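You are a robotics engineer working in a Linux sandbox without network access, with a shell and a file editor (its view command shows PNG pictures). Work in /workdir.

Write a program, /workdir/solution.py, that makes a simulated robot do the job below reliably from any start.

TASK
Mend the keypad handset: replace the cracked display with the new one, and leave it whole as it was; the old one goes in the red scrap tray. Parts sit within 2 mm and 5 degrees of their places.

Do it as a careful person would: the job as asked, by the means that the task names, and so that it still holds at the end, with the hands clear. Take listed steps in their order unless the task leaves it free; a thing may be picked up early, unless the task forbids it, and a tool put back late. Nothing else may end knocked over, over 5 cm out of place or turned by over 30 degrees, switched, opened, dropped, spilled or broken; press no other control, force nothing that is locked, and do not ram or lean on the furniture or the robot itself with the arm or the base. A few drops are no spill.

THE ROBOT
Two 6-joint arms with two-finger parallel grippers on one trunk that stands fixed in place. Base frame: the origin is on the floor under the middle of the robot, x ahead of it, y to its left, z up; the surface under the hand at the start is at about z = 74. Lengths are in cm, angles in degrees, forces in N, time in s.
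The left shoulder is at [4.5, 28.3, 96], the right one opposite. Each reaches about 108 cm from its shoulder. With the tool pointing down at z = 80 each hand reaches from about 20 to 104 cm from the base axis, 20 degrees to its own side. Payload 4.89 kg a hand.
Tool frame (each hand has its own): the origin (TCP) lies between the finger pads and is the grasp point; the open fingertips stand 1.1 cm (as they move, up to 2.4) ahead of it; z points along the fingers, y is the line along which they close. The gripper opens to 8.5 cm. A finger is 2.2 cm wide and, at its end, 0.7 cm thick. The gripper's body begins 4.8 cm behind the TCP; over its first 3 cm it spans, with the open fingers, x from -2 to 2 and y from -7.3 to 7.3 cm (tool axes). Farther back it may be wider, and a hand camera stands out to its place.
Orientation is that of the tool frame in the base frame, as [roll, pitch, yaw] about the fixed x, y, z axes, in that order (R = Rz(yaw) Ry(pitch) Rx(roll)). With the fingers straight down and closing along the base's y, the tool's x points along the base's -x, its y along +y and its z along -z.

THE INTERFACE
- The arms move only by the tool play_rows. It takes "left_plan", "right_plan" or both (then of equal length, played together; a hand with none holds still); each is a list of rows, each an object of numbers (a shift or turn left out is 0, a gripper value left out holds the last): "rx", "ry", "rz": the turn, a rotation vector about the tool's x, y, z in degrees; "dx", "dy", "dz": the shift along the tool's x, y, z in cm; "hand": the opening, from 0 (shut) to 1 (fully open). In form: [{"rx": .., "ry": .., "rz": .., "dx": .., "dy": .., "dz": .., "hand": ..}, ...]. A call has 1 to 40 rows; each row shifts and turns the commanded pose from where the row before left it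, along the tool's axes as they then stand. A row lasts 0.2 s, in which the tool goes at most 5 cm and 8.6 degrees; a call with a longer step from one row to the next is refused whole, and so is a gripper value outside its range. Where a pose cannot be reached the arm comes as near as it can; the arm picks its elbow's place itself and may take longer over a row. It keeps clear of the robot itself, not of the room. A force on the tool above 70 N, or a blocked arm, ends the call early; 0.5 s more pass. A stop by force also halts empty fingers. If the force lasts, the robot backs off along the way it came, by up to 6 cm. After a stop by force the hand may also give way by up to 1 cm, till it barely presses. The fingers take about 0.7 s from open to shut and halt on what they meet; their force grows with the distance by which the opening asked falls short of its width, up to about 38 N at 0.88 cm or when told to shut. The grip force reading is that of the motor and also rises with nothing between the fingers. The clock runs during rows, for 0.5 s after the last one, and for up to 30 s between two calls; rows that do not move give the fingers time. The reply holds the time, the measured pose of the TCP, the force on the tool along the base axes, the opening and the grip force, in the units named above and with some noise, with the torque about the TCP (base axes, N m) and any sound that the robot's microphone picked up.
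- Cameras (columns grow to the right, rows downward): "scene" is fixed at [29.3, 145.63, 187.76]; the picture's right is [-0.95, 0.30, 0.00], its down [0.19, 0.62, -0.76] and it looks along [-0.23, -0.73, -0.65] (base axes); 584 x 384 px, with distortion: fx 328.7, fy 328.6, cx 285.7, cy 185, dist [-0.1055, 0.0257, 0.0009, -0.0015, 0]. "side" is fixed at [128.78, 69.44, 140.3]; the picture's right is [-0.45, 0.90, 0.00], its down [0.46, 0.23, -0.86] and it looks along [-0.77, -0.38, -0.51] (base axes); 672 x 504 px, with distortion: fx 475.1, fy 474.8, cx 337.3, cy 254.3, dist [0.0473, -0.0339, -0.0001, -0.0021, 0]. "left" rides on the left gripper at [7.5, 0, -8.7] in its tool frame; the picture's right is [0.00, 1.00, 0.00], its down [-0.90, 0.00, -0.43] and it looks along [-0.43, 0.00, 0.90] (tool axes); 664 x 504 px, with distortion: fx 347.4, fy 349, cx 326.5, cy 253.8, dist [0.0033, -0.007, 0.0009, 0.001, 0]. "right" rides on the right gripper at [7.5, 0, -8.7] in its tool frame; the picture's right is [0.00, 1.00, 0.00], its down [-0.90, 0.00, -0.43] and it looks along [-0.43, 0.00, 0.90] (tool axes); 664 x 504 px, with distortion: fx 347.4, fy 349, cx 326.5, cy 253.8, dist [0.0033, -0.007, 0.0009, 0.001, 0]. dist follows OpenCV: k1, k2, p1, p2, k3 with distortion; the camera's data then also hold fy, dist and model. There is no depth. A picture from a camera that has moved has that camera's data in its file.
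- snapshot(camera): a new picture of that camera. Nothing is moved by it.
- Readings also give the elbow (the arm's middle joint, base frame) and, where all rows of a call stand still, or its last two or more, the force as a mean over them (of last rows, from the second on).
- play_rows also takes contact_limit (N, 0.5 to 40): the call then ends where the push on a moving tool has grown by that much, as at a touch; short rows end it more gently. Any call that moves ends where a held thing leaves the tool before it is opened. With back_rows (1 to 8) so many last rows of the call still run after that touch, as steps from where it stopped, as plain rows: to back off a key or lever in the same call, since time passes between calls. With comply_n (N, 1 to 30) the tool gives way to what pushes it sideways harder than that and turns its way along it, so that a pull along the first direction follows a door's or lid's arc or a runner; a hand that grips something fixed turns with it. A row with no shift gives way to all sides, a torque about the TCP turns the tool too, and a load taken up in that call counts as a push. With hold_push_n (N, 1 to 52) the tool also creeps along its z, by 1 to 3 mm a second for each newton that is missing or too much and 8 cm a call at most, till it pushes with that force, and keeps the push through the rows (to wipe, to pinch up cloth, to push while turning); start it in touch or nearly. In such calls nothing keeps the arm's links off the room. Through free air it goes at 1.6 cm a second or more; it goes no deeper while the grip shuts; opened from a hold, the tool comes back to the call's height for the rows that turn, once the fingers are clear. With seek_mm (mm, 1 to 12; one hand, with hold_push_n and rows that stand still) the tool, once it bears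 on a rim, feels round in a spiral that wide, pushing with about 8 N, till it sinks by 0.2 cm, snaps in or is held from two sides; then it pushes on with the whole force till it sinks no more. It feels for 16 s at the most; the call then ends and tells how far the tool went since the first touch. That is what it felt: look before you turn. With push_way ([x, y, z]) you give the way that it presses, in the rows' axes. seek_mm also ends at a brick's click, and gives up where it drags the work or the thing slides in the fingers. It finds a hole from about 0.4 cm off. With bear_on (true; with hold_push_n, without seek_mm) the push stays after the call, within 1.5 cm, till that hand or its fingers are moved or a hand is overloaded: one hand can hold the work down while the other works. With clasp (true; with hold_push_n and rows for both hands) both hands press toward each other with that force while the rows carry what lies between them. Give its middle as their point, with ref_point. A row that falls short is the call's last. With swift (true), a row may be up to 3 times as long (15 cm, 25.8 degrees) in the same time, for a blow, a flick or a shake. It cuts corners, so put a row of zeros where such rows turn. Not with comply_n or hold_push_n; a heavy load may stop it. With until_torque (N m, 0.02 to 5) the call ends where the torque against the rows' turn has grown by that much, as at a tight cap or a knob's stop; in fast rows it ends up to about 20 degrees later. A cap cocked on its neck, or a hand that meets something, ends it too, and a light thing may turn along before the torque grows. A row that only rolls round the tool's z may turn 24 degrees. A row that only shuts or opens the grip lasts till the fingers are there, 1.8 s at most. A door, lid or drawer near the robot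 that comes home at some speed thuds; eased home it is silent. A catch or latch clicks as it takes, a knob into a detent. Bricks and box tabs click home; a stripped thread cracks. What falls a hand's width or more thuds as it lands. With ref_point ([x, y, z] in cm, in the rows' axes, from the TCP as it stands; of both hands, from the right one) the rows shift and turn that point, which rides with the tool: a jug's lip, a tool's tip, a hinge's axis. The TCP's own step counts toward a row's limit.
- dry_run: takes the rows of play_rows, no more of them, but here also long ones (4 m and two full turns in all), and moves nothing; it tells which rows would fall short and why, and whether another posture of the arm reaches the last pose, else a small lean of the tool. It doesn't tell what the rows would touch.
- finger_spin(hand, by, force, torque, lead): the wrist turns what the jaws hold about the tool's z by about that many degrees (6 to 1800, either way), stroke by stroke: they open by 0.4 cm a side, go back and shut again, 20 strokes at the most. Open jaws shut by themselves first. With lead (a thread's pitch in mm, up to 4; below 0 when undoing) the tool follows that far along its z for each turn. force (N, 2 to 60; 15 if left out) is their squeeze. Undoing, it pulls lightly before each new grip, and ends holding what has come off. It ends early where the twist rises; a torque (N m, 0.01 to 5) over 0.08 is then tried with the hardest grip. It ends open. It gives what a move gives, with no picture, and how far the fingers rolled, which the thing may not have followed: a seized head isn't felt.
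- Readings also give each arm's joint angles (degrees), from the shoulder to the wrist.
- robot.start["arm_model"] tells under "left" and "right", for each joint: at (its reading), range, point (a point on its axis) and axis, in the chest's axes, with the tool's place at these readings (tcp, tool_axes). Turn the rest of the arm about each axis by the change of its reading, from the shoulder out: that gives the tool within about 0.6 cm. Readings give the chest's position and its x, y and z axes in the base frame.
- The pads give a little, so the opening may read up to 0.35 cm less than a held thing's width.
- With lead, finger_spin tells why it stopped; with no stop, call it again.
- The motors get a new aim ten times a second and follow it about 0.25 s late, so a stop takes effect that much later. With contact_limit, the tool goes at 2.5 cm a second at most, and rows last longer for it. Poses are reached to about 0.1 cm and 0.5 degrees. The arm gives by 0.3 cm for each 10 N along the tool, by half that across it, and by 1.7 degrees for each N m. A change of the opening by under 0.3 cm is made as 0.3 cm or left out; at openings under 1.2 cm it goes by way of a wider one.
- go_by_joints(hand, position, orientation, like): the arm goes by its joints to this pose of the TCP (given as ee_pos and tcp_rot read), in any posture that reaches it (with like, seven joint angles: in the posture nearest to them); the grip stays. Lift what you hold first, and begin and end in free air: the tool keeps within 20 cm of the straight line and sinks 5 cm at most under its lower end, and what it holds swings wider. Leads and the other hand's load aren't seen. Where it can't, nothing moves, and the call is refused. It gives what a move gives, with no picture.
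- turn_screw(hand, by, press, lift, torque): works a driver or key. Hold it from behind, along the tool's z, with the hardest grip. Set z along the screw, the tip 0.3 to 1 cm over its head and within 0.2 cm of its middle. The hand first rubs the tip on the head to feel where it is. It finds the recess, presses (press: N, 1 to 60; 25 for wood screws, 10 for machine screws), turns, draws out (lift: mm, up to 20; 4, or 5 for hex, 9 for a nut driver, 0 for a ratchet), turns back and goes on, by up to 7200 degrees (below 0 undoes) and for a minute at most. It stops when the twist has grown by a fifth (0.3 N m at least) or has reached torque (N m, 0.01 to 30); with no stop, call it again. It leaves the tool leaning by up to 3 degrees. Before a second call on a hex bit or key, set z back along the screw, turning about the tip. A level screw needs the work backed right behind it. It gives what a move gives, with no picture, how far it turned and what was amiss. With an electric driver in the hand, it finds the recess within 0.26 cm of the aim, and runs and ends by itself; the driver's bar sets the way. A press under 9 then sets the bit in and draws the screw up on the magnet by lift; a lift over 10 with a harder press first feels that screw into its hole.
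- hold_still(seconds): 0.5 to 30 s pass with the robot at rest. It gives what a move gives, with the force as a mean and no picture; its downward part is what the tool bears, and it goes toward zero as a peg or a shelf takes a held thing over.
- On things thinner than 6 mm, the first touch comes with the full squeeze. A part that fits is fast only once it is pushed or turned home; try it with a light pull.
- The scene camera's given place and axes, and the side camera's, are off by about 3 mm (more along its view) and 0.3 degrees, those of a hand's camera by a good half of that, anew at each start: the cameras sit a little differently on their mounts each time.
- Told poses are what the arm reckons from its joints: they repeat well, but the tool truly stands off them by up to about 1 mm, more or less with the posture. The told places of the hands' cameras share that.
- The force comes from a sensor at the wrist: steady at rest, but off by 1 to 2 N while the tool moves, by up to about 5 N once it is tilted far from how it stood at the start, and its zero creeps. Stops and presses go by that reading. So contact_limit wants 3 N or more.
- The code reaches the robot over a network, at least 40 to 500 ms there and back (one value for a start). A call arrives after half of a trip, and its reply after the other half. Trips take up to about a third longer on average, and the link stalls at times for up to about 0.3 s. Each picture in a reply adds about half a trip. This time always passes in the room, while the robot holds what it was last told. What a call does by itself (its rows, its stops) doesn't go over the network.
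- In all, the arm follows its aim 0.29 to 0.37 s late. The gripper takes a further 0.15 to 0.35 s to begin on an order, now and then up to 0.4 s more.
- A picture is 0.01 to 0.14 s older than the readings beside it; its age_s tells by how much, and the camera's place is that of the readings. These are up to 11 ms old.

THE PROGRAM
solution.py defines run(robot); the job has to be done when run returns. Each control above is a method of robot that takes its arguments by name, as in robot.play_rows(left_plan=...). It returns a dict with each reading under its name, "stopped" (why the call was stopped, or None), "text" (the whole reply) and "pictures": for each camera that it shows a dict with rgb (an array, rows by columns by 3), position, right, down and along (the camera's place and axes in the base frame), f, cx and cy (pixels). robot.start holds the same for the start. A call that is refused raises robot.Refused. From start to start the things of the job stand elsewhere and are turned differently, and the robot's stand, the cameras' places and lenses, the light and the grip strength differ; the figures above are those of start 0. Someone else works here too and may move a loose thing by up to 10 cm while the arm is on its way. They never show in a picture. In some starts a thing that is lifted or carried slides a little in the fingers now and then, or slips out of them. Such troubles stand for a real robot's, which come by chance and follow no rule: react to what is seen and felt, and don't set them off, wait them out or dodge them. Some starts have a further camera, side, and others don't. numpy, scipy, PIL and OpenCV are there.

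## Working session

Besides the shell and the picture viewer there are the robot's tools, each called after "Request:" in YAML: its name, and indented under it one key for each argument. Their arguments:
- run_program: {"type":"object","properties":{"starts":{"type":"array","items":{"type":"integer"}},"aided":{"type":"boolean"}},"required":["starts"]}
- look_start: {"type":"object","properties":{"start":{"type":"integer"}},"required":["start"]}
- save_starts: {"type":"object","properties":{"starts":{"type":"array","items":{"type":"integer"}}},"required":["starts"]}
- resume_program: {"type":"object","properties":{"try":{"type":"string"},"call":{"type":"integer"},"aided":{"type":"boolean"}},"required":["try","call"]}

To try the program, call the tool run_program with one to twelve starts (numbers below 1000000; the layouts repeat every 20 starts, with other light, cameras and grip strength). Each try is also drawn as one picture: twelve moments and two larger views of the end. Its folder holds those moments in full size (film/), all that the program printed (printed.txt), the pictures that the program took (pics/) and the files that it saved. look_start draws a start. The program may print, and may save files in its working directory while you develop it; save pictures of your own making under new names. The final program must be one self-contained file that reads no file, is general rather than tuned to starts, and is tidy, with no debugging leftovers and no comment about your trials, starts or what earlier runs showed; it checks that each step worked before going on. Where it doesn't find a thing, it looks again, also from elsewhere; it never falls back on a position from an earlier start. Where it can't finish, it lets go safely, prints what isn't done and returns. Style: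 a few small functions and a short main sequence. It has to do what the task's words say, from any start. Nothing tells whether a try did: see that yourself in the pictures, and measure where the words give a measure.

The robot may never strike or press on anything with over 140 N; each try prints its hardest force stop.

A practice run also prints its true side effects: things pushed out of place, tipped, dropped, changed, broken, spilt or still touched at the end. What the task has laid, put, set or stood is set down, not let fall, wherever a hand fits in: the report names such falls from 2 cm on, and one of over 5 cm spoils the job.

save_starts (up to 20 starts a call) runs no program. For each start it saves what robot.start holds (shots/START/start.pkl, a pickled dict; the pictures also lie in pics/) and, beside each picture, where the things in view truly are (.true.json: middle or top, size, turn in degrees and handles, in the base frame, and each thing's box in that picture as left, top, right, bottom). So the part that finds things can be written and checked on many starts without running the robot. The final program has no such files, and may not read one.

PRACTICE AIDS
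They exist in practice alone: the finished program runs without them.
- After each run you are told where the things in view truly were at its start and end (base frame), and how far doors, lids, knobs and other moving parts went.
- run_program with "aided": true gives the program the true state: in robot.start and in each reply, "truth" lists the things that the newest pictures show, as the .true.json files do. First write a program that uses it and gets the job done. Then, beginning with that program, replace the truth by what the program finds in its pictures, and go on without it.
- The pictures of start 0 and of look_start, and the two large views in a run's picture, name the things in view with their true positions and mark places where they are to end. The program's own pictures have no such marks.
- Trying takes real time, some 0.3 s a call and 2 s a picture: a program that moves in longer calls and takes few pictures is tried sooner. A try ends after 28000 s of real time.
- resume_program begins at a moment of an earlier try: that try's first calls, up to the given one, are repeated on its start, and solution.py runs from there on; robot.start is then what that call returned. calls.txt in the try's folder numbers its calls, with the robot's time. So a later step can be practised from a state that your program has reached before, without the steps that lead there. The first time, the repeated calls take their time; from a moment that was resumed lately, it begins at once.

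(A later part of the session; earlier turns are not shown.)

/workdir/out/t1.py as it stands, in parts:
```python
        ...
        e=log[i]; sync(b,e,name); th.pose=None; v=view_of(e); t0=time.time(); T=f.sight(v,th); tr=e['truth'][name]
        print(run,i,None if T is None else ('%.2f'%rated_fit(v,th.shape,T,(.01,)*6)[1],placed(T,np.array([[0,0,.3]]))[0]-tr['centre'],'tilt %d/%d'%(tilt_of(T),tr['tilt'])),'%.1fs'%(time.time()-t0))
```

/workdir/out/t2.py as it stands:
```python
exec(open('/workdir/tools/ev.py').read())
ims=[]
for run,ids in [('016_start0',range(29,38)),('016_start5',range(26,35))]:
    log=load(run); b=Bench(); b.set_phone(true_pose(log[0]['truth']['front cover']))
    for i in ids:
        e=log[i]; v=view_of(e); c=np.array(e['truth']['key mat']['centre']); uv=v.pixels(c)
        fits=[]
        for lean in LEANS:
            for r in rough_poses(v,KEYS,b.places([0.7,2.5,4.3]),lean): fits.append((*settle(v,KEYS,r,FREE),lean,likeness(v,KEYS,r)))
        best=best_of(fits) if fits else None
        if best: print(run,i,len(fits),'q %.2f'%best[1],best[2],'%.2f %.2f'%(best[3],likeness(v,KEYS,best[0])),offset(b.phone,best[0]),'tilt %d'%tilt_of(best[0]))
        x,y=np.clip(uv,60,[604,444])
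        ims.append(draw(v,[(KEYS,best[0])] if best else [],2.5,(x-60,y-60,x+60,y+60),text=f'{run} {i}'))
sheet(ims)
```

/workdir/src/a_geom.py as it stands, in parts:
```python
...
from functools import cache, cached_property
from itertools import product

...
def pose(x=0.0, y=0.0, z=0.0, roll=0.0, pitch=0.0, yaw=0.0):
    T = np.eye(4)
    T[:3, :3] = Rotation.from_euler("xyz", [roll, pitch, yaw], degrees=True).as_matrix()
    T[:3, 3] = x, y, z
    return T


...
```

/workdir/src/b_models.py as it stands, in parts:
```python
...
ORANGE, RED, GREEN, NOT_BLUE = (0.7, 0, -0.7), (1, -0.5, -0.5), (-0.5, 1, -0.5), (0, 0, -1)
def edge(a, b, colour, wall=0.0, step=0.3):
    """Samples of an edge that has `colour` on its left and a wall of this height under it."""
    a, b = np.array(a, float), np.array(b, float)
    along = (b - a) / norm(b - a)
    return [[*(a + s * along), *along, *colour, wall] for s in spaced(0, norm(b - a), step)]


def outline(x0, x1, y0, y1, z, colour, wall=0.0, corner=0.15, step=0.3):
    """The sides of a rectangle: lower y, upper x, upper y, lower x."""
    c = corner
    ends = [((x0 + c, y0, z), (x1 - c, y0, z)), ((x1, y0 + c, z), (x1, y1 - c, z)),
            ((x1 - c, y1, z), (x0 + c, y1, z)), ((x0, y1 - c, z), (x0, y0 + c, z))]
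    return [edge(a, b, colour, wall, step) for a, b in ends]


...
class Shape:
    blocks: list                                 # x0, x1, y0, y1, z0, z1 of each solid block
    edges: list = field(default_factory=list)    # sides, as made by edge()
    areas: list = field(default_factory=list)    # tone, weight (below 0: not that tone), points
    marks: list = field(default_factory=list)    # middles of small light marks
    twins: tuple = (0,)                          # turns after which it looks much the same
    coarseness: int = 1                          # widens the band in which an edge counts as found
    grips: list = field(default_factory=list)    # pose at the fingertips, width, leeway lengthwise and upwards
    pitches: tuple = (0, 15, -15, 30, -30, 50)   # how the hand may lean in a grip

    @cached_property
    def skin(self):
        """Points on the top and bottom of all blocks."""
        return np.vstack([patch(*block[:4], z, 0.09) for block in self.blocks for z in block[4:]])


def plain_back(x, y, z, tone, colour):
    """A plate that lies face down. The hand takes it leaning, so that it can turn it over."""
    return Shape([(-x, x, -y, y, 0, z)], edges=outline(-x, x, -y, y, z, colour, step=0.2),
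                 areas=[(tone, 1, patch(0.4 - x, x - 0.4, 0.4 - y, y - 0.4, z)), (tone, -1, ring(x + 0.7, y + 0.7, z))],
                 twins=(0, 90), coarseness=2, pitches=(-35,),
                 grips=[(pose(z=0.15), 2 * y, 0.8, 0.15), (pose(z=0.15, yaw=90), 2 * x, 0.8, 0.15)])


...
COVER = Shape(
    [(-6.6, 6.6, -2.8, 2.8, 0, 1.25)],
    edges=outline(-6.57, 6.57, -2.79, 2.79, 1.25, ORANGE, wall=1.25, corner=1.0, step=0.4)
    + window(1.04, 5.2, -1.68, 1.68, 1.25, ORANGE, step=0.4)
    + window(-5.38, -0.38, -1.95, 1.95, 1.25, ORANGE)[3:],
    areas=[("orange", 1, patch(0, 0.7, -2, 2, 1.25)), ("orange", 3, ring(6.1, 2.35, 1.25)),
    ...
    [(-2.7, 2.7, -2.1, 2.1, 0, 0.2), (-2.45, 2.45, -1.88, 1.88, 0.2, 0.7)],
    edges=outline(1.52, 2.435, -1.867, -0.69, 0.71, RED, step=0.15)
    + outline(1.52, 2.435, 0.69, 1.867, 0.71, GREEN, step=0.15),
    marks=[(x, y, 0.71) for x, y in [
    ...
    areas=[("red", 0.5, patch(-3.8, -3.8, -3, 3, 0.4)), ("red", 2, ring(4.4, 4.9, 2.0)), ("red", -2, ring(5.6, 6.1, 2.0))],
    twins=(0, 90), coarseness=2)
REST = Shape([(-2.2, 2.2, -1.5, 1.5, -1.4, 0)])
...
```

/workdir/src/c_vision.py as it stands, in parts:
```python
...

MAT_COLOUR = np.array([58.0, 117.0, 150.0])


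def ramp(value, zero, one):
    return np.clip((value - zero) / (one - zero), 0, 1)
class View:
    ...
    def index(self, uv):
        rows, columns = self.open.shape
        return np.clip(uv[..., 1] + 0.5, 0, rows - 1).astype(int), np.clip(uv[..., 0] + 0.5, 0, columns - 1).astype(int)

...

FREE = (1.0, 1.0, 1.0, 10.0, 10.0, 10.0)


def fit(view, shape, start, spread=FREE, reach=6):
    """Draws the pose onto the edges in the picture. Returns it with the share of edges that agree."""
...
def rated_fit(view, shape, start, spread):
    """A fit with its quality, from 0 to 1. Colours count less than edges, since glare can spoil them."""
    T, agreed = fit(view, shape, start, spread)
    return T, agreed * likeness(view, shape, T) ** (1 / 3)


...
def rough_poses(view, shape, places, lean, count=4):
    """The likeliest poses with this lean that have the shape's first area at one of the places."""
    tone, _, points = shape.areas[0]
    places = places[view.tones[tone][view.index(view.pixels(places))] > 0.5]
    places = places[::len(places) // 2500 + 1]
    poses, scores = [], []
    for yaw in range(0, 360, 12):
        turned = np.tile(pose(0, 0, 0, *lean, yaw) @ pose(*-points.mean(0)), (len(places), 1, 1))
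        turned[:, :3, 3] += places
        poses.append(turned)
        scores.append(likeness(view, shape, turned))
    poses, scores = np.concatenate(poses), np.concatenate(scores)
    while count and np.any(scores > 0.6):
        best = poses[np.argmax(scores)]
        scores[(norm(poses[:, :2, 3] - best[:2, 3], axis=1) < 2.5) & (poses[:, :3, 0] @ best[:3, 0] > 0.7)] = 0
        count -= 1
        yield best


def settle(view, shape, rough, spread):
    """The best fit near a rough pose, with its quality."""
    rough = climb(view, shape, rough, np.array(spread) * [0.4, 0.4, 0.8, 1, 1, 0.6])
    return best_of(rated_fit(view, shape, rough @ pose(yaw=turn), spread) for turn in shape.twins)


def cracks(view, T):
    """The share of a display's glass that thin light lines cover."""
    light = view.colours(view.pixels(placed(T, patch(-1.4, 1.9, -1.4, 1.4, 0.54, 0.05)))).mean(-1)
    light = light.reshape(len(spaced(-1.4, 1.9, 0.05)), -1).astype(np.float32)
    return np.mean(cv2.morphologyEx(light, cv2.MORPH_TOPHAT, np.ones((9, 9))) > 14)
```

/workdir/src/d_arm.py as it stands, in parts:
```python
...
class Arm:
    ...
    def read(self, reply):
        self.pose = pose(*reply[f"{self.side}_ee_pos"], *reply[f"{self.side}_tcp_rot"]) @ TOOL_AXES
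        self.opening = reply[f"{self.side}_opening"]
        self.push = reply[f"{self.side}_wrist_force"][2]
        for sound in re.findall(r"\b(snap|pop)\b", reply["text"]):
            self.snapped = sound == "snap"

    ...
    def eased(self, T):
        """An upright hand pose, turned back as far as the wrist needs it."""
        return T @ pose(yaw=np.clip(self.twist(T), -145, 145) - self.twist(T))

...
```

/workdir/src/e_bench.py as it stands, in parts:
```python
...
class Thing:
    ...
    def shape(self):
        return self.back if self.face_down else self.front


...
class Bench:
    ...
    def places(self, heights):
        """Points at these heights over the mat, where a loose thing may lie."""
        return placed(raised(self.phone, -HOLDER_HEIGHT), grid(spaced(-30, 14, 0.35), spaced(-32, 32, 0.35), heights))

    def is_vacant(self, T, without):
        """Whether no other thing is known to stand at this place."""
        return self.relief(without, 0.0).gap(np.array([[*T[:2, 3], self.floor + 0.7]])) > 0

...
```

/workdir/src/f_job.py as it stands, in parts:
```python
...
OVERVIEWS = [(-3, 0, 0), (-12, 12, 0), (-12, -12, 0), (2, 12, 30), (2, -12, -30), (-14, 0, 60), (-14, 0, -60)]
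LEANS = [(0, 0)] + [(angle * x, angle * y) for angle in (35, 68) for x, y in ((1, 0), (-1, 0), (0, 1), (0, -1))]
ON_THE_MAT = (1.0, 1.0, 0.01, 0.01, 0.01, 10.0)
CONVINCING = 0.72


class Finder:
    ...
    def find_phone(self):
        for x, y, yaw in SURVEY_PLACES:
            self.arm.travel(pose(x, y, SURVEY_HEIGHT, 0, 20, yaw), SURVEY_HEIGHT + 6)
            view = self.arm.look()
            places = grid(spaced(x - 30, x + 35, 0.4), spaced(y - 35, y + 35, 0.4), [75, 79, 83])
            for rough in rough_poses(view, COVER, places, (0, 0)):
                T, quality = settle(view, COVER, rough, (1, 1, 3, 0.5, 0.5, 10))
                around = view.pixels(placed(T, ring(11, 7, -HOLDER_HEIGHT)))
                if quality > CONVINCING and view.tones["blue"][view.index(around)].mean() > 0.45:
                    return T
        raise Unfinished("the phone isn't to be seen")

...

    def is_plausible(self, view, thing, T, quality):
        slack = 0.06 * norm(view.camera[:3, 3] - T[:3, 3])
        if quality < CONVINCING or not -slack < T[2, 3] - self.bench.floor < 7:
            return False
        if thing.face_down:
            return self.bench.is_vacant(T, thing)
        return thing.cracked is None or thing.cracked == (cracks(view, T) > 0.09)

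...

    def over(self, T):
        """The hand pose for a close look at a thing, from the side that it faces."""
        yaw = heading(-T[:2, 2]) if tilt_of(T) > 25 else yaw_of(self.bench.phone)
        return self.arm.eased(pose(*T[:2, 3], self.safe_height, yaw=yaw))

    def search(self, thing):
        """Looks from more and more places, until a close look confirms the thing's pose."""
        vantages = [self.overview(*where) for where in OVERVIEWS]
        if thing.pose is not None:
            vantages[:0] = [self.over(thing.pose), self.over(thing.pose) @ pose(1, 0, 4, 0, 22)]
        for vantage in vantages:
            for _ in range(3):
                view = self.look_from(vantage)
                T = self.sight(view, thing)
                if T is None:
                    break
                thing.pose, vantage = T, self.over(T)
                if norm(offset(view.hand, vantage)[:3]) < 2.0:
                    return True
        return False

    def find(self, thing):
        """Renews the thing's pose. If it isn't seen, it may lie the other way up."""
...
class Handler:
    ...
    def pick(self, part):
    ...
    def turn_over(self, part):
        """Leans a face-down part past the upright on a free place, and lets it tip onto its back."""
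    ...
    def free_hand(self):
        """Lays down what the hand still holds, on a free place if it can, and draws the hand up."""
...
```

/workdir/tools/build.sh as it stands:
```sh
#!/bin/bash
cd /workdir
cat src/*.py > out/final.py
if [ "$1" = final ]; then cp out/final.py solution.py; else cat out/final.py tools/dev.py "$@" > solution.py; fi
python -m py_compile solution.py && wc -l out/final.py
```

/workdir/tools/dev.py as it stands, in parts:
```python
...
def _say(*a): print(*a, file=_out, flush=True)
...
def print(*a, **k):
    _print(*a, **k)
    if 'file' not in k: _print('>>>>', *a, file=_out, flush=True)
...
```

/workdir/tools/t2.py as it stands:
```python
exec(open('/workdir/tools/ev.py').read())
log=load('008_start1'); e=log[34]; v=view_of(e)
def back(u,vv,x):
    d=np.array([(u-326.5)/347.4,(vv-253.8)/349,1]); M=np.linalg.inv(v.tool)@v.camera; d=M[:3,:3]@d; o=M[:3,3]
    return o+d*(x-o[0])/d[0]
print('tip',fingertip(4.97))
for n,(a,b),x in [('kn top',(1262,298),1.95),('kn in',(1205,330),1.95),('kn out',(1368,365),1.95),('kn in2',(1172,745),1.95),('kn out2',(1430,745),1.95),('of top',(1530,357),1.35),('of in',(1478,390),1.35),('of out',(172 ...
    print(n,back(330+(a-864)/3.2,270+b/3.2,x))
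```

View /workdir/out/a.png

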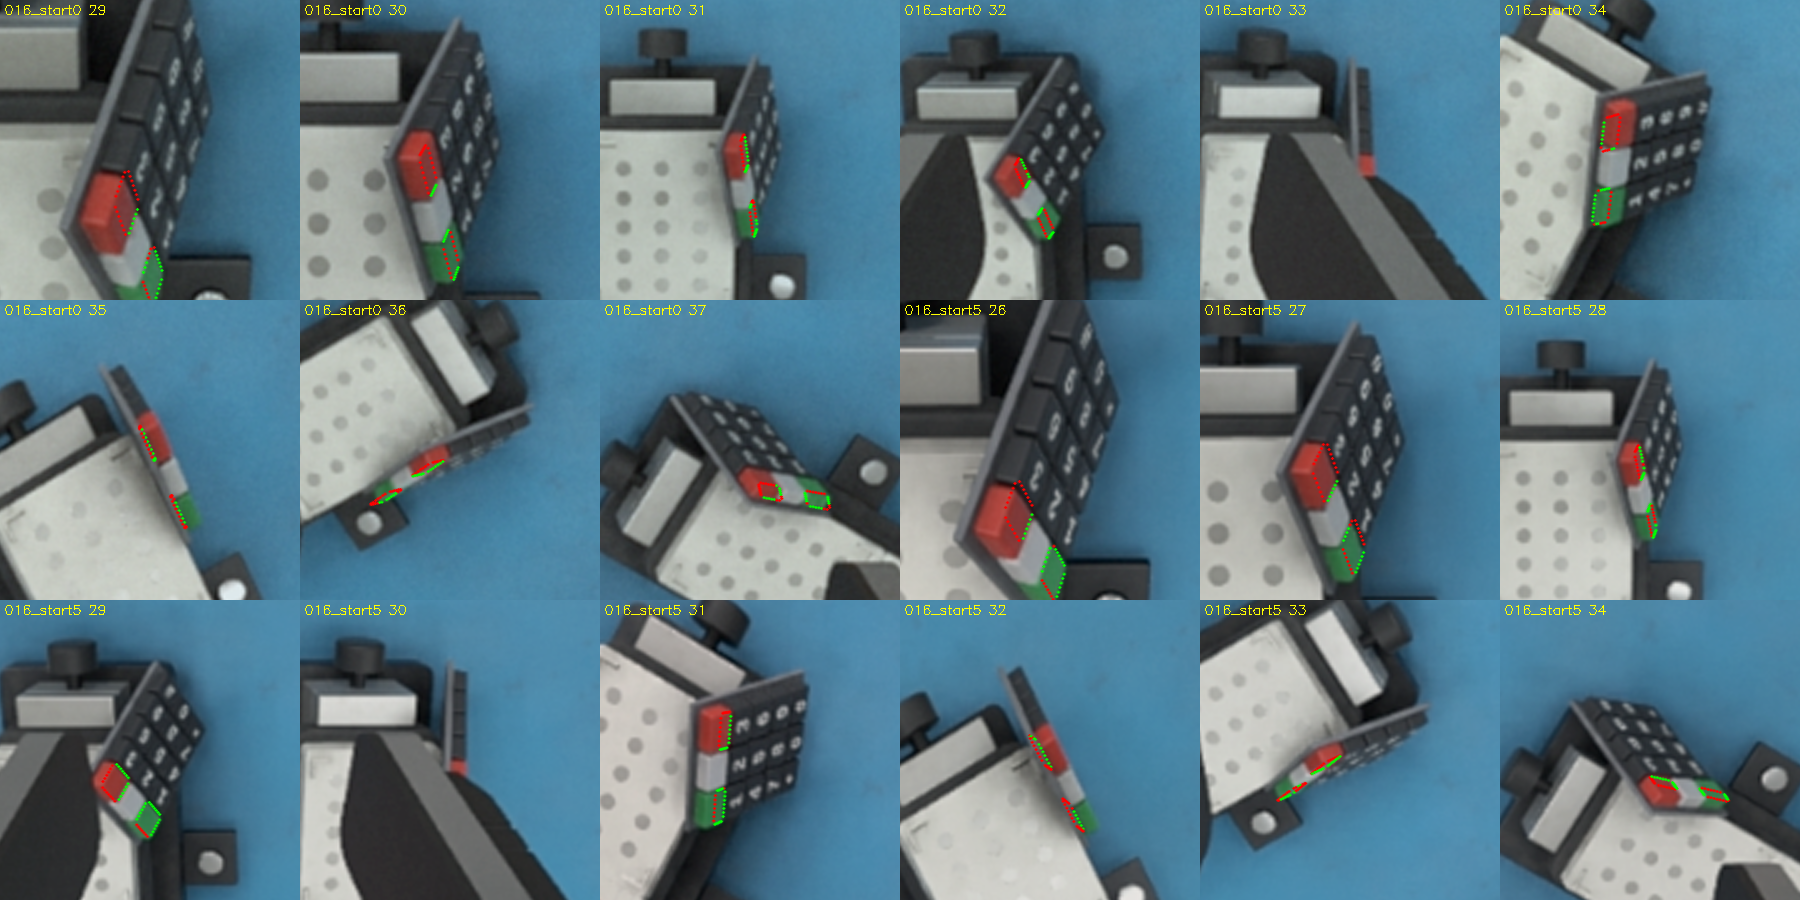

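```bash
cd /workdir && python - <<'EOF'
def sub(path, old, new):
    s=open(path).read(); assert s.count(old)==1, (path, old, s.count(old)); open(path,'w').write(s.replace(old,new))
B='src/b_models.py'
sub(B,'''    return [edge(a, b, colour, wall, step) for a, b in ends]''','''    return [edge(a, b, colour, height, step) for (a, b), height in zip(ends, np.broadcast_to(wall, 4))]''')
sub(B,'''0.71, RED, step=0.15)''','''0.71, RED, wall=(0.5, 0.5, 0, 0), step=0.15)''')
sub(B,'''0.71, GREEN, step=0.15)''','''0.71, GREEN, wall=(0, 0.5, 0.5, 0), step=0.15)''')
EOF
python out/t2.py
```

```text
016_start0 29 11 q 0.61 (0, -68) 0.76 1.00 [ -3.68   2.73  -2.74 -58.09 -41.02 -51.17] tilt 68
016_start0 30 8 q 0.57 (0, -68) 0.89 1.00 [ -4.08   2.59  -4.36 -56.55 -52.38 -54.84] tilt 73
016_start0 31 3 q 0.65 (0, -35) 0.65 0.98 [ -4.47   3.13  -4.96 -57.46 -48.73 -56.46] tilt 71
016_start0 32 15 q 0.71 (0, -35) 0.82 1.00 [ -3.11   1.19  -4.88 -56.88 -49.63 -49.57] tilt 72
016_start0 34 13 q 0.75 (0, -68) 0.94 1.00 [ -5.11   1.9   -2.05 -62.15 -55.08 -47.04] tilt 80
016_start0 35 1 q 0.36 (0, -68) 0.82 0.30 [ -5.33   4.85  -4.61 -52.54 -48.73 -76.94] tilt 65
016_start0 36 1 q 0.48 (0, -68) 0.76 0.75 [ -3.03   4.19  -5.25 -56.6  -41.38 -59.76] tilt 66
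016_start0 37 11 q 0.60 (0, -68) 0.86 0.99 [ -3.81   2.55  -3.43 -59.13 -45.49 -54.12] tilt 71
016_start5 26 11 q 0.73 (0, -68) 0.63 1.00 [ -4.76   2.72  -1.49 -60.12 -33.56 -45.78] tilt 66
016_start5 27 8 q 0.75 (-35, 0) 0.65 0.92 [ -5.61   2.81  -0.58 -61.5  -29.35 -46.04] tilt 66
016_start5 28 5 q 0.73 (0, -68) 0.85 0.98 [ -4.35   3.06  -5.32 -55.65 -47.86 -54.65] tilt 70
016_start5 29 14 q 0.94 (-35, 0) 0.63 0.96 [ -5.7    2.85  -0.04 -62.45 -29.51 -45.99] tilt 66
016_start5 31 10 q 0.83 (-68, 0) 0.62 1.00 [ -5.47   2.1   -2.42 -57.69 -42.91 -46.21] tilt 69
016_start5 32 1 q 0.29 (0, -68) 0.83 0.26 [ -5.34   3.77  -2.71 -59.46 -36.98 -54.67] tilt 66
016_start5 33 1 q 0.58 (0, -68) 0.73 0.81 [ -3.47   3.79  -4.42 -57.11 -39.81 -54.99] tilt 66
016_start5 34 10 q 0.69 (-35, 0) 0.65 0.88 [ -5.04   2.73  -2.1  -59.23 -27.92 -45.44] tilt 63
```

View /workdir/out/a.png

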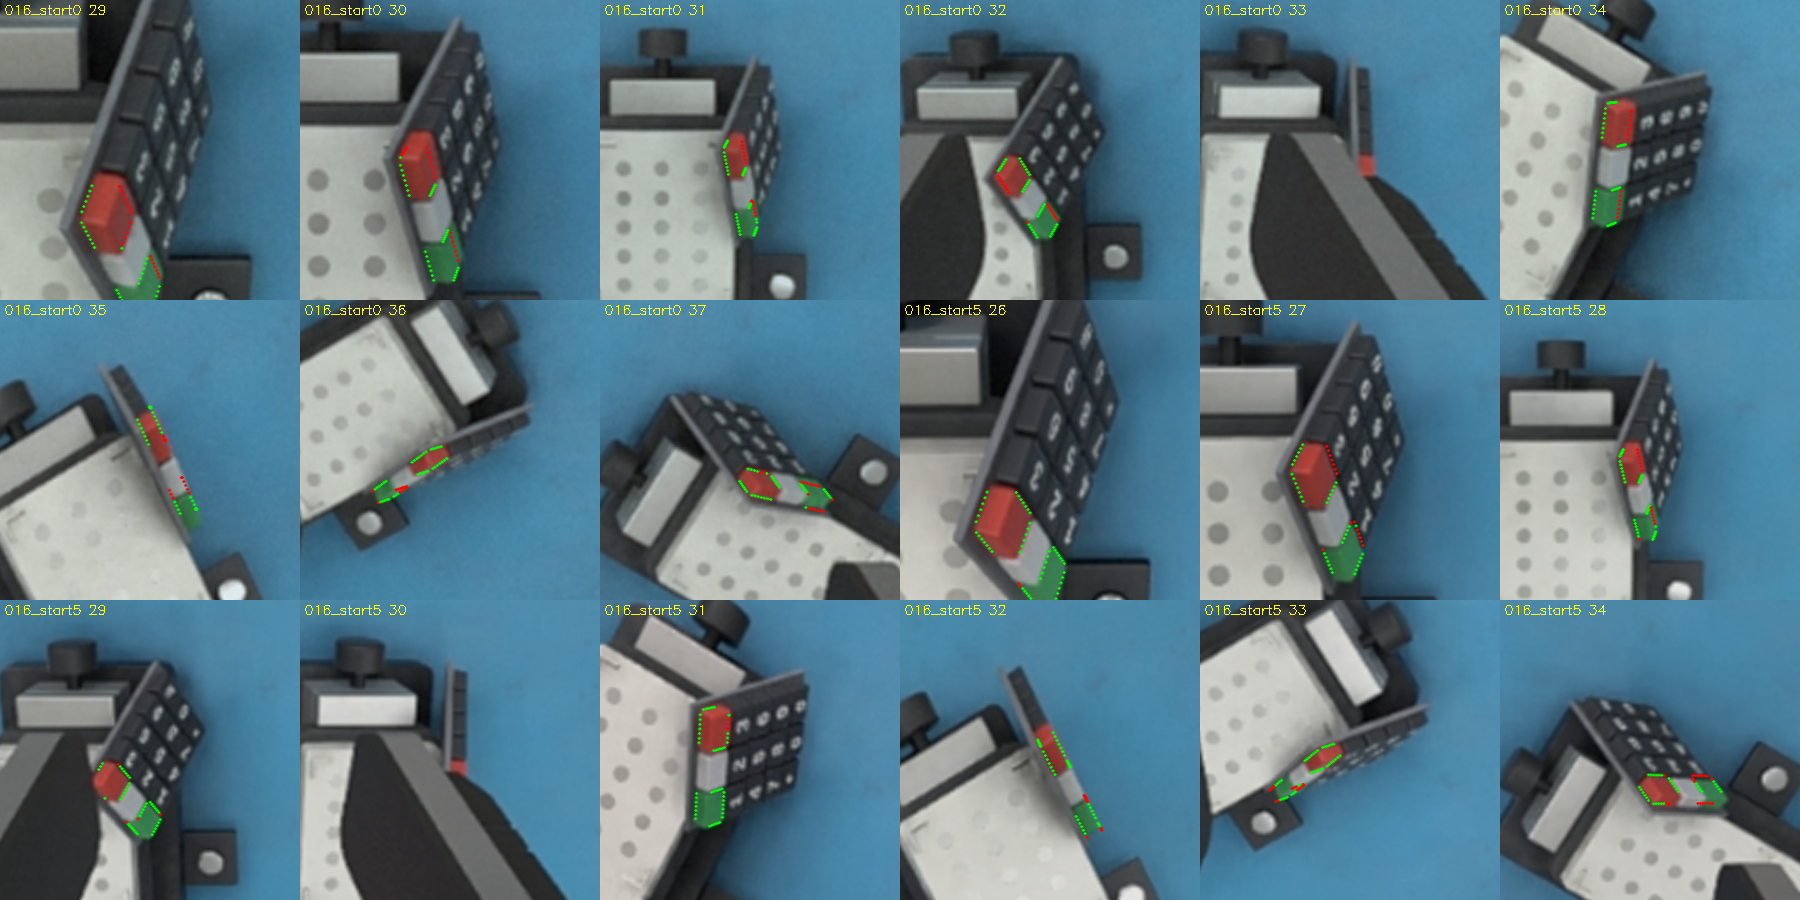

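```bash
cd /workdir && python - <<'EOF'
def sub(path, old, new):
    s=open(path).read(); assert s.count(old)==1, (path, old, s.count(old)); open(path,'w').write(s.replace(old,new))
C,F='src/c_vision.py','src/f_job.py'
s=open(F).read()
a=s.index('    def is_plausible'); b=s.index('    def over(self')
s=s[:a]+'''    def is_plausible(self, view, thing, T):
        slack = 0.06 * norm(view.camera[:3, 3] - T[:3, 3])
        if not -slack < T[2, 3] - self.bench.floor < 7:
            return False
        if thing.face_down:
            return self.bench.is_vacant(T, thing)
        return thing.cracked is None or thing.cracked == (cracks(view, T) > 0.09)

    def choose(self, view, thing, fits):
        """The pose of the first fit that is beyond doubt, else of the best convincing one, else None."""
        chosen, needed = None, CONVINCING
        for T, quality in fits:
            if quality > needed and self.is_plausible(view, thing, T):
                chosen, needed = T, quality
                if quality > BEYOND_DOUBT:
                    break
        return chosen

    def track(self, view, thing, guess):
        """The thing's pose close to a guess, or None."""
        return self.choose(view, thing, fits_near(view, thing.shape, guess))

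    def sight(self, view, thing):
        """The thing's pose anywhere in the picture, or None."""
        close = [] if thing.pose is None else fits_near(view, thing.shape, thing.pose)
        anywhere = fits_among(view, thing.shape, self.bench.places(thing.shape.heights))
        return self.choose(view, thing, chain(close, anywhere))

'''+s[b:]
open(F,'w').write(s)
sub(F,'''LEANS = [(0, 0)] + [(angle * x, angle * y) for angle in (35, 68) for x, y in ((1, 0), (-1, 0), (0, 1), (0, -1))]
ON_THE_MAT = (1.0, 1.0, 0.01, 0.01, 0.01, 10.0)
CONVINCING = 0.72
''','''CONVINCING, BEYOND_DOUBT = 0.72, 0.86
''')
sub(F,"rough_poses(view, COVER, places, (0, 0))","rough_poses(view, COVER, places, LEANS[0])")
sub(F,'''            vantages[:0] = [self.over(thing.pose), self.over(thing.pose) @ pose(1, 0, 4, 0, 22)]
''','''            above = self.over(thing.pose)
            aside = [self.arm.eased(above @ pose(yaw=turn)) for turn in (90, -90)]
            vantages = [above, above @ pose(1, 0, 4, 0, 22), vantages[0], *aside, *vantages[1:]]
''')
sub('src/a_geom.py','from itertools import product','from itertools import chain, product')
sub(C,'''FREE = (1.0, 1.0, 1.0, 10.0, 10.0, 10.0)


def fit(view, shape, start, spread=FREE, reach=6):''','''def fit(view, shape, start, spread, reach=6):''')
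sub(C,"np.tile(pose(0, 0, 0, *lean, yaw) @ pose(*-points.mean(0))","np.tile(pose(yaw=yaw) @ lean @ pose(*-points.mean(0))")
sub(C,'''def cracks(view, T):''','''def fits_near(view, shape, guess):
    yield rated_fit(view, shape, guess, shape.spread)
    yield settle(view, shape, guess, shape.spread)


def fits_among(view, shape, places):
    """Fits anywhere among the places, the flat ones first."""
    for lean in LEANS if shape.may_lean else LEANS[:1]:
        for rough in rough_poses(view, shape, places, lean):
            yield settle(view, shape, rough, shape.spread)


def cracks(view, T):''')
sub(C,'''MAT_COLOUR = np.array([58.0, 117.0, 150.0])
''','''MAT_COLOUR = np.array([58.0, 117.0, 150.0])
LEANS = [pose(pitch=angle) @ pose(yaw=turn) for angle, count in ((0, 1), (35, 4), (68, 8))
         for turn in range(0, 360, 360 // count)]
''')
B='src/b_models.py'
sub(B,'''    grips: list = field(default_factory=list)    # pose''','''    heights: tuple = (0.7, 2.5, 4.3, 6.1)        # over the mat, where its first area is looked for
    may_lean: bool = True
    spread: tuple = (1, 1, 1, 10, 10, 10)        # how far a fit may stray from its start, in cm and degrees
    grips: list = field(default_factory=list)    # pose''')
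sub(B,"twins=(0, 90), coarseness=2)","twins=(0, 90), coarseness=2, heights=(0.4,), may_lean=False, spread=(1, 1, 0.01, 0.01, 0.01, 10))")
sub(B,"twins=(0, 90), coarseness=2, pitches=(-35,),","twins=(0, 90), coarseness=2, heights=(0.7,), may_lean=False, pitches=(-35,),")
EOF
sed -i "s/placed(T,np.array(\[\[0,0,.3\]\]))\[0\]-tr\['centre'\]/placed(T,np.array([[0,0,.3]]))[0]-tr['centre'],offset(b.phone,T)[3:]/" out/t1.py; python out/t1.py
```

```text
016_start0 29 None 1.0s
016_start0 30 None 0.9s
016_start0 31 None 0.7s
016_start0 32 ('0.92', array([-0.  ,  0.02, -0.03]), array([-63.34, -32.96, -48.86]), 'tilt 68/69') 1.4s
016_start0 33 None 0.2s
016_start0 34 ('0.77', array([-0.42, -0.89, -1.9 ]), array([-62.15, -55.08, -47.04]), 'tilt 80/69') 1.1s
016_start0 35 None 0.5s
016_start0 36 None 0.6s
016_start0 37 None 1.2s
016_start5 26 ('0.73', array([ 0.54, -0.7 , -1.27]), array([-60.12, -33.56, -45.78]), 'tilt 66/67') 1.1s
016_start5 27 ('0.74', array([ 0.02, -0.05, -0.33]), array([-61.59, -29.3 , -45.96]), 'tilt 66/67') 0.9s
016_start5 28 ('0.71', array([ 1.05, -0.74, -5.12]), array([-55.65, -47.86, -54.65]), 'tilt 70/67') 0.7s
016_start5 29 ('0.87', array([-0.  , -0.03,  0.01]), array([-62.14, -29.62, -46.01]), 'tilt 66/67') 1.2s
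016_start5 30 None 0.2s
016_start5 31 ('0.76', array([-0.53, -1.08, -2.84]), array([-58.23, -54.29, -44.7 ]), 'tilt 77/67') 1.0s
016_start5 32 None 0.4s
016_start5 33 None 0.4s
016_start5 34 None 1.1s
016_start1 77 ('0.99', array([ 0.06, -0.04,  0.1 ]), array([   8.82,    2.68, -161.35]), 'tilt 6/174') 0.2s
016_start1 78 ('1.00', array([ 0.1 , -0.01,  0.08]), array([   9.66,    3.36, -161.38]), 'tilt 7/174') 0.2s
016_start1 79 ('1.00', array([ 0.07, -0.08, -0.15]), array([   9.05,  -30.63, -160.18]), 'tilt 22/174') 0.3s
016_start1 80 None 0.3s
016_start1 81 ('1.00', array([ 0.14, -0.01, -0.06]), array([   9.56,    2.14, -161.5 ]), 'tilt 6/174') 0.2s
016_start1 82 ('0.99', array([ 0.02,  0.01, -0.12]), array([   7.33,    2.09, -161.85]), 'tilt 5/174') 0.2s
016_start1 83 ('1.00', array([ 0.08, -0.03,  0.07]), array([   7.65,    1.5 , -161.53]), 'tilt 5/174') 0.2s
016_start1 84 ('1.00', array([0.01, 0.06, 0.12]), array([   8.44,    3.02, -161.47]), 'tilt 6/174') 0.2s
016_start1 85 ('0.99', array([ 0.07, -0.  ,  0.13]), array([   9.4 ,    2.04, -161.25]), 'tilt 6/174') 0.2s
```

```bash
cd /workdir && cat > tools/flip.py <<'EOF'

# ---- flips the small parts on purpose (development only) ----
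_fit_in, _flipped = fit_in, set()
def fit_in(handler, part):
    if part.back is not None and part.name not in _flipped:
        _flipped.add(part.name); keep = part.front.pitches; part.front.pitches = (-35,)
        for _ in range(3):
            try:
                handler.finder.find(part); handler.pick(part); handler.turn_over(part); break
            except Mishap as m:
                print('flip', m); handler.free_hand()
        part.front.pitches = keep; _say('   FLIPPED', part.name)
    _fit_in(handler, part)
EOF
tools/build.sh tools/flip.py
```

```text
1075 out/final.py
```

Request:
run_program:
  starts: [0,7]
  aided: true

```text
start 0: the program ran to its end; ended at 588 s after 355 calls; force stops 0; side effects: none; picture: runs/018_start0/film.png
truly, at the start (base frame, cm): new display middle [47.0, 4.7, 75.8], turned -105.0 degrees; inner frame middle [60.3, 4.1, 78.1], turned -135.0 degrees; key mat middle [58.3, 6.1, 78.7], turned -135.0 degrees; phone body middle [60.3, 4.0, 77.4], turned -135.0 degrees; front cover middle [60.3, 4.0, 78.2], turned -135.0 degrees; cracked display middle [62.4, 1.9, 77.9], turned -135.0 degrees; keypad scrap top [49.6, -9.1, 74.6], turned 142.0 degrees; red scrap tray middle [49.6, -9.1, 75.3], turned 142.0 degrees; display rest middle [47.0, 4.7, 74.9], turned -105.0 degrees; leaflet middle [87.2, -11.4, 87.3], turned -132.0 degrees; black charger middle [78.3, 36.3, 75.0], turned -40.0 degrees
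truly, at the end (base frame, cm): new display middle [62.4, 1.9, 77.9], turned -135.0 degrees; inner frame middle [60.3, 4.1, 78.1], turned -135.0 degrees; key mat middle [58.3, 18.0, 74.5], turned -48.0 degrees; phone body middle [60.3, 4.0, 77.4], turned -135.0 degrees; front cover middle [64.5, 23.9, 74.8], turned -135.0 degrees; cracked display middle [49.7, -9.1, 74.8], turned -128.0 degrees; keypad scrap top [49.6, -9.1, 74.6], turned 142.0 degrees; display rest middle [47.0, 4.7, 74.9], turned -105.0 degrees; red scrap tray middle [49.6, -9.1, 75.3], turned 142.0 degrees
truly, parts that move: brown mailer right inner wall turns from 90 (shut) to 0 (open) degrees: 0 at the start, 0 to 0 on the way, 0 at the end; brown mailer right wall top turns from 90 (shut) to 0 (open) degrees: 0 at the start, 0 to 0 on the way, 0 at the end; brown mailer right outer wall turns from 90 (shut) to 0 (open) degrees: -0 at the start, -0 to -0 on the way, -0 at the end; brown mailer right front ear turns from 90 (shut) to 0 (open) degrees: -0 at the start, -0 to -0 on the way, -0 at the end; brown mailer right back ear turns from 90 (shut) to 0 (open) degrees: 0 at the start, 0 to 0 on the way, 0 at the end
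cracked display: stopped in row 7 (left hand): the held thing left the tool; the commanded pose is now the measured one
inner frame: it isn't where it was
inner frame: stopped in row 2 (left hand): the held thing left the tool; the commanded pose is now the measured one
Stopped: the key mat isn't to be seen. Not done: fit the key mat, fit the front cover
calls 355 pictures 134 time 588.1

start 7: the program ran to its end; ended at 495 s after 323 calls; force stops 0; side effects: none; picture: runs/018_start7/film.png
truly, at the start (base frame, cm): new display middle [33.6, -8.2, 75.8], turned -67.0 degrees; inner frame middle [44.7, 10.5, 78.1], turned -90.0 degrees; key mat middle [41.9, 10.5, 78.7], turned -90.0 degrees; phone body middle [44.8, 10.5, 77.4], turned -90.0 degrees; front cover middle [44.8, 10.5, 78.2], turned -90.0 degrees; cracked display middle [47.8, 10.5, 77.9], turned -90.0 degrees; keypad scrap top [52.1, 0.6, 74.6], turned -18.0 degrees; red scrap tray middle [52.1, 0.6, 75.3], turned -18.0 degrees; boxed phone middle [49.8, 46.0, 74.8], turned -2.0 degrees; leaflet middle [75.1, 7.8, 87.3], turned -96.0 degrees; display rest middle [33.6, -8.2, 74.9], turned -67.0 degrees; black charger middle [34.7, 46.1, 75.0], turned 5.0 degrees; brown mailer right lid wing middle [53.4, 65.9, 74.1], turned to 0.0 degrees (shut 90.0, open 0.0); brown mailer right inner wall middle [36.3, 56.8, 74.1], turned to 0.0 degrees (shut 90.0, open 0.0)
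truly, at the end (base frame, cm): new display middle [47.8, 10.5, 77.9], turned -90.0 degrees; inner frame middle [44.8, 10.5, 78.1], turned -90.0 degrees; key mat middle [41.9, 10.5, 78.7], turned -90.0 degrees; phone body middle [44.8, 10.5, 77.4], turned -90.0 degrees; front cover middle [44.8, 10.5, 78.2], turned -90.0 degrees; cracked display middle [52.0, 0.6, 74.8], turned -108.0 degrees; keypad scrap top [52.1, 0.6, 74.6], turned -18.0 degrees; red scrap tray middle [52.1, 0.6, 75.3], turned -18.0 degrees; display rest middle [33.6, -8.2, 74.9], turned -67.0 degrees; leaflet middle [75.1, 7.8, 87.3], turned -96.0 degrees; boxed phone middle [49.8, 46.0, 74.8], turned -2.0 degrees; black charger middle [34.7, 46.1, 75.0], turned 5.0 degrees
truly, parts that move: brown mailer right lid wing turns from 90 (shut) to 0 (open) degrees: 0 at the start, 0 to 0 on the way, 0 at the end; brown mailer right inner wall turns from 90 (shut) to 0 (open) degrees: 0 at the start, 0 to 0 on the way, 0 at the end; brown mailer right wall top turns from 90 (shut) to 0 (open) degrees: 0 at the start, 0 to 0 on the way, 0 at the end; brown mailer right outer wall turns from 90 (shut) to 0 (open) degrees: -0 at the start, -0 to -0 on the way, -0 at the end; brown mailer right front ear turns from 90 (shut) to 0 (open) degrees: -0 at the start, -0 to -0 on the way, -0 at the end; brown mailer right back ear turns from 90 (shut) to 0 (open) degrees: 0 at the start, 0 to 0 on the way, 0 at the end
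flip the arm fell short of its aim
flip it isn't where it was
flip it isn't where it was
The handset is mended.
calls 323 pictures 113 time 494.6
```

```bash
cd /workdir && cat > tools/seg.sh <<'EOF'
#!/bin/bash
# seg.sh run from-pattern lines
grep -m1 -A"$3" -e "$2" /workdir/runs/$1/dev.txt | sed 's/  */ /g; s/ err \[[^]]*\]//' | cut -c1-150
EOF
chmod +x tools/seg.sh; tools/seg.sh 018_start0 'grip new display' 34; echo ...; tools/seg.sh 018_start0 'FLIPPED key' 0;  grep -B8 -A28 'FLIPPED key' runs/018_start0/dev.txt | sed 's/  */ /g' | cut -c1-150; echo; tools/seg.sh 018_start7 'grip new display' 24
```

```text
 grip new display [ -1.26 0. 2.26 -0. -35. -0. ] 3.8 5.0 0.0s
#52 c137 fit_in>pick>lying new display q 1.00/0.86 at [-10.01 -8.93 -1.92 -0.19 0.45 30.29] 
#53 c139 fit_in>pick>lying new display q 1.00/0.83 at [-10. -8.9 -1.92 -0.18 0.38 30.29] 
#54 c142 fit_in>pick>held new display q 0.95/0.78 at [-10.03 -8.92 -0.93 -0.15 0.71 30.4 ] 
 spot new display [ -8. -16. 0.] 0.1s
#55 c145 fit_in>turn_over>carry>held new display NONE true [ -7.9 -13.7 -0.52 -0. -0. -90.26] tilt 105 
 call 146 t208 fit_in>turn_over>feel F [2.5, 4.6, 2.0] z 77.26 open 3.8 row 15 : the force on the tool changed b
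 FLIPPED new display
#56 c152 fit_in>fit_in>find>search new display NONE true [ -7.91 -15.68 -3.32 -0. -0. -90.26] tilt 180 1.3s
#57 c154 fit_in>fit_in>find>search new display NONE true [ -7.91 -15.68 -3.32 -0. -0. -90.26] tilt 180 1.5s
#58 c156 fit_in>fit_in>find>search new display NONE true [ -7.91 -15.68 -3.32 -0. -0. -90.26] tilt 180 5.2s
#59 c158 fit_in>fit_in>find>search new display NONE true [ -7.91 -15.68 -3.32 -0. -0. -90.26] tilt 180 
#60 c160 fit_in>fit_in>find>search new display NONE true [ -7.91 -15.68 -3.32 -0. -0. -90.26] tilt 180 1.5s
#61 c162 fit_in>fit_in>find>search new display NONE true [ -7.91 -15.68 -3.32 -0. -0. -90.26] tilt 180 3.4s
#62 c164 fit_in>fit_in>find>search new display NONE true [ -7.91 -15.68 -3.32 -0. -0. -90.26] tilt 180 4.5s
#63 c166 fit_in>fit_in>find>search new display NONE true [ -7.91 -15.68 -3.32 -0. -0. -90.26] tilt 180 5.1s
#64 c168 fit_in>fit_in>find>search new display NONE true [ -7.91 -15.68 -3.32 -0. -0. -90.26] tilt 180 1.9s
#65 c170 fit_in>fit_in>find>search new display NONE true [ -7.91 -15.68 -3.32 -0. -0. -90.26] tilt 180 3.5s
#66 c172 fit_in>fit_in>find>search new display NONE true [ -7.91 -15.68 -3.32 -0. -0. -90.26] tilt 180 5.0s
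#67 c174 fit_in>fit_in>find>search new display q 1.00/1.00 at [ -7.96 -15.7 -3.32 0.41 0.14 90.44] tilt 180/0 
 grip new display [ -1.46 -0. 2.29 -0. -35. 0. ] 3.8 5.0 0.0s
#68 c178 fit_in>fit_in>pick>lying new display q 1.00/0.99 at [ -7.98 -15.65 -3.31 0.28 -0.19 90.48] tilt 180/0 
#69 c180 fit_in>fit_in>pick>lying new display q 1.00/0.96 at [ -7.98 -15.65 -3.31 0.04 -0.37 90.53] tilt 180/0 
#70 c183 fit_in>fit_in>pick>held new display q 0.99/0.93 at [ -7.93 -15.48 -2.46 0.16 -0.14 90.92] tilt 180/0 
 spot new display [ -8. -16. 0.] 0.1s
#71 c186 fit_in>fit_in>turn_over>carry>held new display NONE true [ -8.04 -13.56 -0.52 0. 0. 89.74] tilt 75 
#72 c193 fit_in>fit_in>find>search new display q 1.00/0.96 at [ -8.23 -15.93 -3.35 1. 0.83 90.1 ] 
#73 c195 fit_in>fit_in>set_aside>find>search new display q 1.00/0.96 at [ -8.21 -15.93 -3.35 0.6 0.67 89.93] 
#74 c197 fit_in>fit_in>find>search new display q 1.00/0.96 at [ -8.21 -15.92 -3.35 0.6 0.75 89.94] 
 grip new display [-0. 0. 2.31 0. 0. 0. ] 3.8 5.0 0.1s
#75 c201 fit_in>fit_in>pick>lying new display q 1.00/0.88 at [ -8.23 -15.87 -3.32 0.01 0.05 90. ] 
#76 c203 fit_in>fit_in>pick>lying new display q 1.00/0.88 at [ -8.22 -15.87 -3.35 -0.07 -0.06 89.94] 
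#77 c206 fit_in>fit_in>pick>held new display q 0.97/0.85 at [ -8.23 -15.85 -2.38 -0.06 -0.2 90.15] 
#78 c209 fit_in>fit_in>seat>carry>held new display q 1.00/0.90 seat [ 0.04 -0.26 0.93 0.21 -0.17 -0.16] 
#79 c211 fit_in>fit_in>seat>align>held new display q 1.00/0.90 seat [-0.03 0.04 0.79 -0.03 0.27 -0.1 ] 
...
 FLIPPED key mat
#105 c288 fit_in>fit_in>find>search inner frame q 1.00/0.96 seat [-0.02 0.01 0.04 0.09 0.14 -0. ] err [-0.08 -0.05 -0.03 0.25] 
#106 c290 fit_in>find>search key mat q 1.00/1.00 at [-11.02 8.96 -3.42 -0.21 -0.3 -0.08] err [-0.04 -0.05 -0.09 0.18] 
 grip key mat [ -1.26 0. 2.44 -0. -35. 0. ] 3.76 5.0 0.0s
#107 c294 fit_in>pick>lying key mat q 0.98/0.88 at [-11.02 8.98 -3.34 -0.02 0.52 0.09] err [-0.04 -0.03 -0.01 0.35] 
#108 c296 fit_in>pick>lying key mat q 0.99/0.90 at [-11.01 8.96 -3.33 -0.11 0.43 0.01] err [-0.03 -0.06 -0. 0.26] 
#109 c299 fit_in>pick>held key mat q 0.98/0.92 at [-11.02 8.85 -2.41 0.76 0.36 0.1 ] err [-0.04 -0.02 0.01 0.36] tilt 1/0 
 spot key mat [-11. 9. 0.] 0.1s
#110 c302 fit_in>turn_over>carry>held key mat NONE true [-10.99 6.61 -0.62 0. 0. 88.74] tilt 104 
 FLIPPED key mat
#111 c309 fit_in>fit_in>find>search key mat NONE true [-11.19 8.52 -3.32 0. 0. 86.74] tilt 180 
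#112 c311 fit_in>fit_in>find>search key mat NONE true [-11.19 8.52 -3.32 0. 0. 86.74] tilt 180 
#113 c313 fit_in>fit_in>find>search key mat NONE true [-11.19 8.52 -3.32 0. 0. 86.74] tilt 180 
#114 c315 fit_in>fit_in>find>search key mat NONE true [-11.19 8.52 -3.32 0. 0. 86.74] tilt 180 
#115 c317 fit_in>fit_in>find>search key mat NONE true [-11.19 8.52 -3.32 0. 0. 86.74] tilt 180 
#116 c319 fit_in>fit_in>find>search key mat NONE true [-11.19 8.52 -3.32 0. 0. 86.74] tilt 180 
#117 c321 fit_in>fit_in>find>search key mat NONE true [-11.19 8.52 -3.32 0. 0. 86.74] tilt 180 
#118 c323 fit_in>fit_in>find>search key mat NONE true [-11.19 8.52 -3.32 0. 0. 86.74] tilt 180 
#119 c325 fit_in>fit_in>find>search key mat NONE true [-11.19 8.52 -3.32 0. 0. 86.74] tilt 180 
#120 c327 fit_in>fit_in>find>search key mat NONE true [-11.19 8.52 -3.32 0. 0. 86.74] tilt 180 
#121 c329 fit_in>fit_in>find>search key mat NONE true [-11.19 8.52 -3.32 0. 0. 86.74] tilt 180 
#122 c331 fit_in>fit_in>find>search key mat q 1.00/0.97 at [ 9.44 -2.5 -3.83 1.69 0.54 179.4 ] err [ -9.83 -21.23 -0.51 92.66] tilt 180/1 
#123 c333 fit_in>fit_in>find>search key mat NONE true [-11.19 8.52 -3.32 0. 0. 86.74] tilt 180 
#124 c335 fit_in>fit_in>find>search key mat NONE true [-11.19 8.52 -3.32 0. 0. 86.74] tilt 180 
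#125 c337 fit_in>fit_in>find>search key mat NONE true [-11.19 8.52 -3.32 0. 0. 86.74] tilt 180 
#126 c339 fit_in>fit_in>find>search key mat NONE true [-11.19 8.52 -3.32 0. 0. 86.74] tilt 180 
#127 c341 fit_in>fit_in>find>search key mat NONE true [-11.19 8.52 -3.32 0. 0. 86.74] tilt 180 
#128 c343 fit_in>fit_in>find>search key mat NONE true [-11.19 8.52 -3.32 0. 0. 86.74] tilt 180 
#129 c345 fit_in>fit_in>find>search key mat NONE true [-11.19 8.52 -3.32 0. 0. 86.74] tilt 180 
#130 c347 fit_in>fit_in>find>search key mat NONE true [-11.19 8.52 -3.32 0. 0. 86.74] tilt 180 
#131 c349 fit_in>fit_in>find>search key mat NONE true [-11.19 8.52 -3.32 0. 0. 86.74] tilt 180 
#132 c351 fit_in>fit_in>find>search key mat NONE true [-11.19 8.52 -3.32 0. 0. 86.74] tilt 180 
#133 c353 fit_in>fit_in>find>search key mat NONE true [-11.19 8.52 -3.32 0. 0. 86.74] tilt 180 
>>>> Stopped: the key mat isn't to be seen. Not done: fit the key mat, fit the front cover
>>>> calls 355 pictures 134 time 588.1

 grip new display [ -1.26 -0. 2.26 0. -35. -0. ] 3.8 5.0 0.0s
#46 c120 fit_in>pick>lying new display q 1.00/0.87 at [-11.17 -18.73 -1.98 0.05 0.19 23.18] 
#47 c122 fit_in>pick>lying new display q 1.00/0.85 at [-11.2 -18.75 -1.91 0. 0.24 23.2 ] 
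#48 c125 fit_in>pick>held new display q 0.95/0.81 at [-11.2 -18.7 -0.96 -0.03 0.34 22.88] 
 spot new display [ -5. -18. 0.] 0.1s
#49 c128 fit_in>turn_over>carry>held new display q 0.95/0.50 at [ -4.89 -15.45 1.63 79.92 81.08 -61.14] tilt 105/105 
 FLIPPED new display
#50 c135 fit_in>fit_in>find>search new display NONE true [ -4.77 -17.79 -3.4 0. 0. -89.83] tilt 180 
#51 c137 fit_in>fit_in>find>search new display NONE true [ -4.77 -17.79 -3.4 0. 0. -89.83] tilt 180 1.1s
#52 c139 fit_in>fit_in>find>search new display NONE true [ -4.77 -17.79 -3.4 0. 0. -89.83] tilt 180 5.5s
#53 c141 fit_in>fit_in>find>search new display NONE true [ -4.77 -17.79 -3.4 0. 0. -89.83] tilt 180 
#54 c143 fit_in>fit_in>find>search new display NONE true [ -4.77 -17.79 -3.4 0. 0. -89.83] tilt 180 1.5s
#55 c145 fit_in>fit_in>find>search new display NONE true [ -4.77 -17.79 -3.4 0. 0. -89.83] tilt 180 4.4s
#56 c147 fit_in>fit_in>find>search new display NONE true [ -4.77 -17.79 -3.4 0. 0. -89.83] tilt 180 5.3s
#57 c149 fit_in>fit_in>find>search new display NONE true [ -4.77 -17.79 -3.4 0. 0. -89.83] tilt 180 4.9s
#58 c151 fit_in>fit_in>find>search new display NONE true [ -4.77 -17.79 -3.4 0. 0. -89.83] tilt 180 2.4s
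#59 c153 fit_in>fit_in>find>search new display NONE true [ -4.77 -17.79 -3.4 0. 0. -89.83] tilt 180 5.2s
#60 c155 fit_in>fit_in>find>search new display NONE true [ -4.77 -17.79 -3.4 0. 0. -89.83] tilt 180 5.2s
#61 c157 fit_in>fit_in>find>search new display q 1.00/1.00 at [ -4.79 -17.77 -3.36 -0.02 -0.19 90.04] tilt 180/0 
 grip new display [ -0.86 0. 2.29 0. -35. -0. ] 3.8 5.0 0.0s
#62 c161 fit_in>fit_in>pick>lying new display q 1.00/0.97 at [ -4.83 -17.64 -3.38 0.12 -0.24 90.08] tilt 180/0 
#63 c163 fit_in>fit_in>pick>lying new display q 1.00/0.97 at [ -4.84 -17.65 -3.38 0.25 -0.24 90.2 ] tilt 180/0 
#64 c166 fit_in>fit_in>pick>held new display q 0.98/0.92 at [ -4.84 -17.57 -2.58 -0. -0.25 90.33] tilt 180/0 
 spot new display [ -5. -18. 0.] 0.1s
#65 c169 fit_in>fit_in>turn_over>carry>held new display NONE true [ -4.78 -15.79 -0.7 0. 0. 90.17] tilt 75 
```

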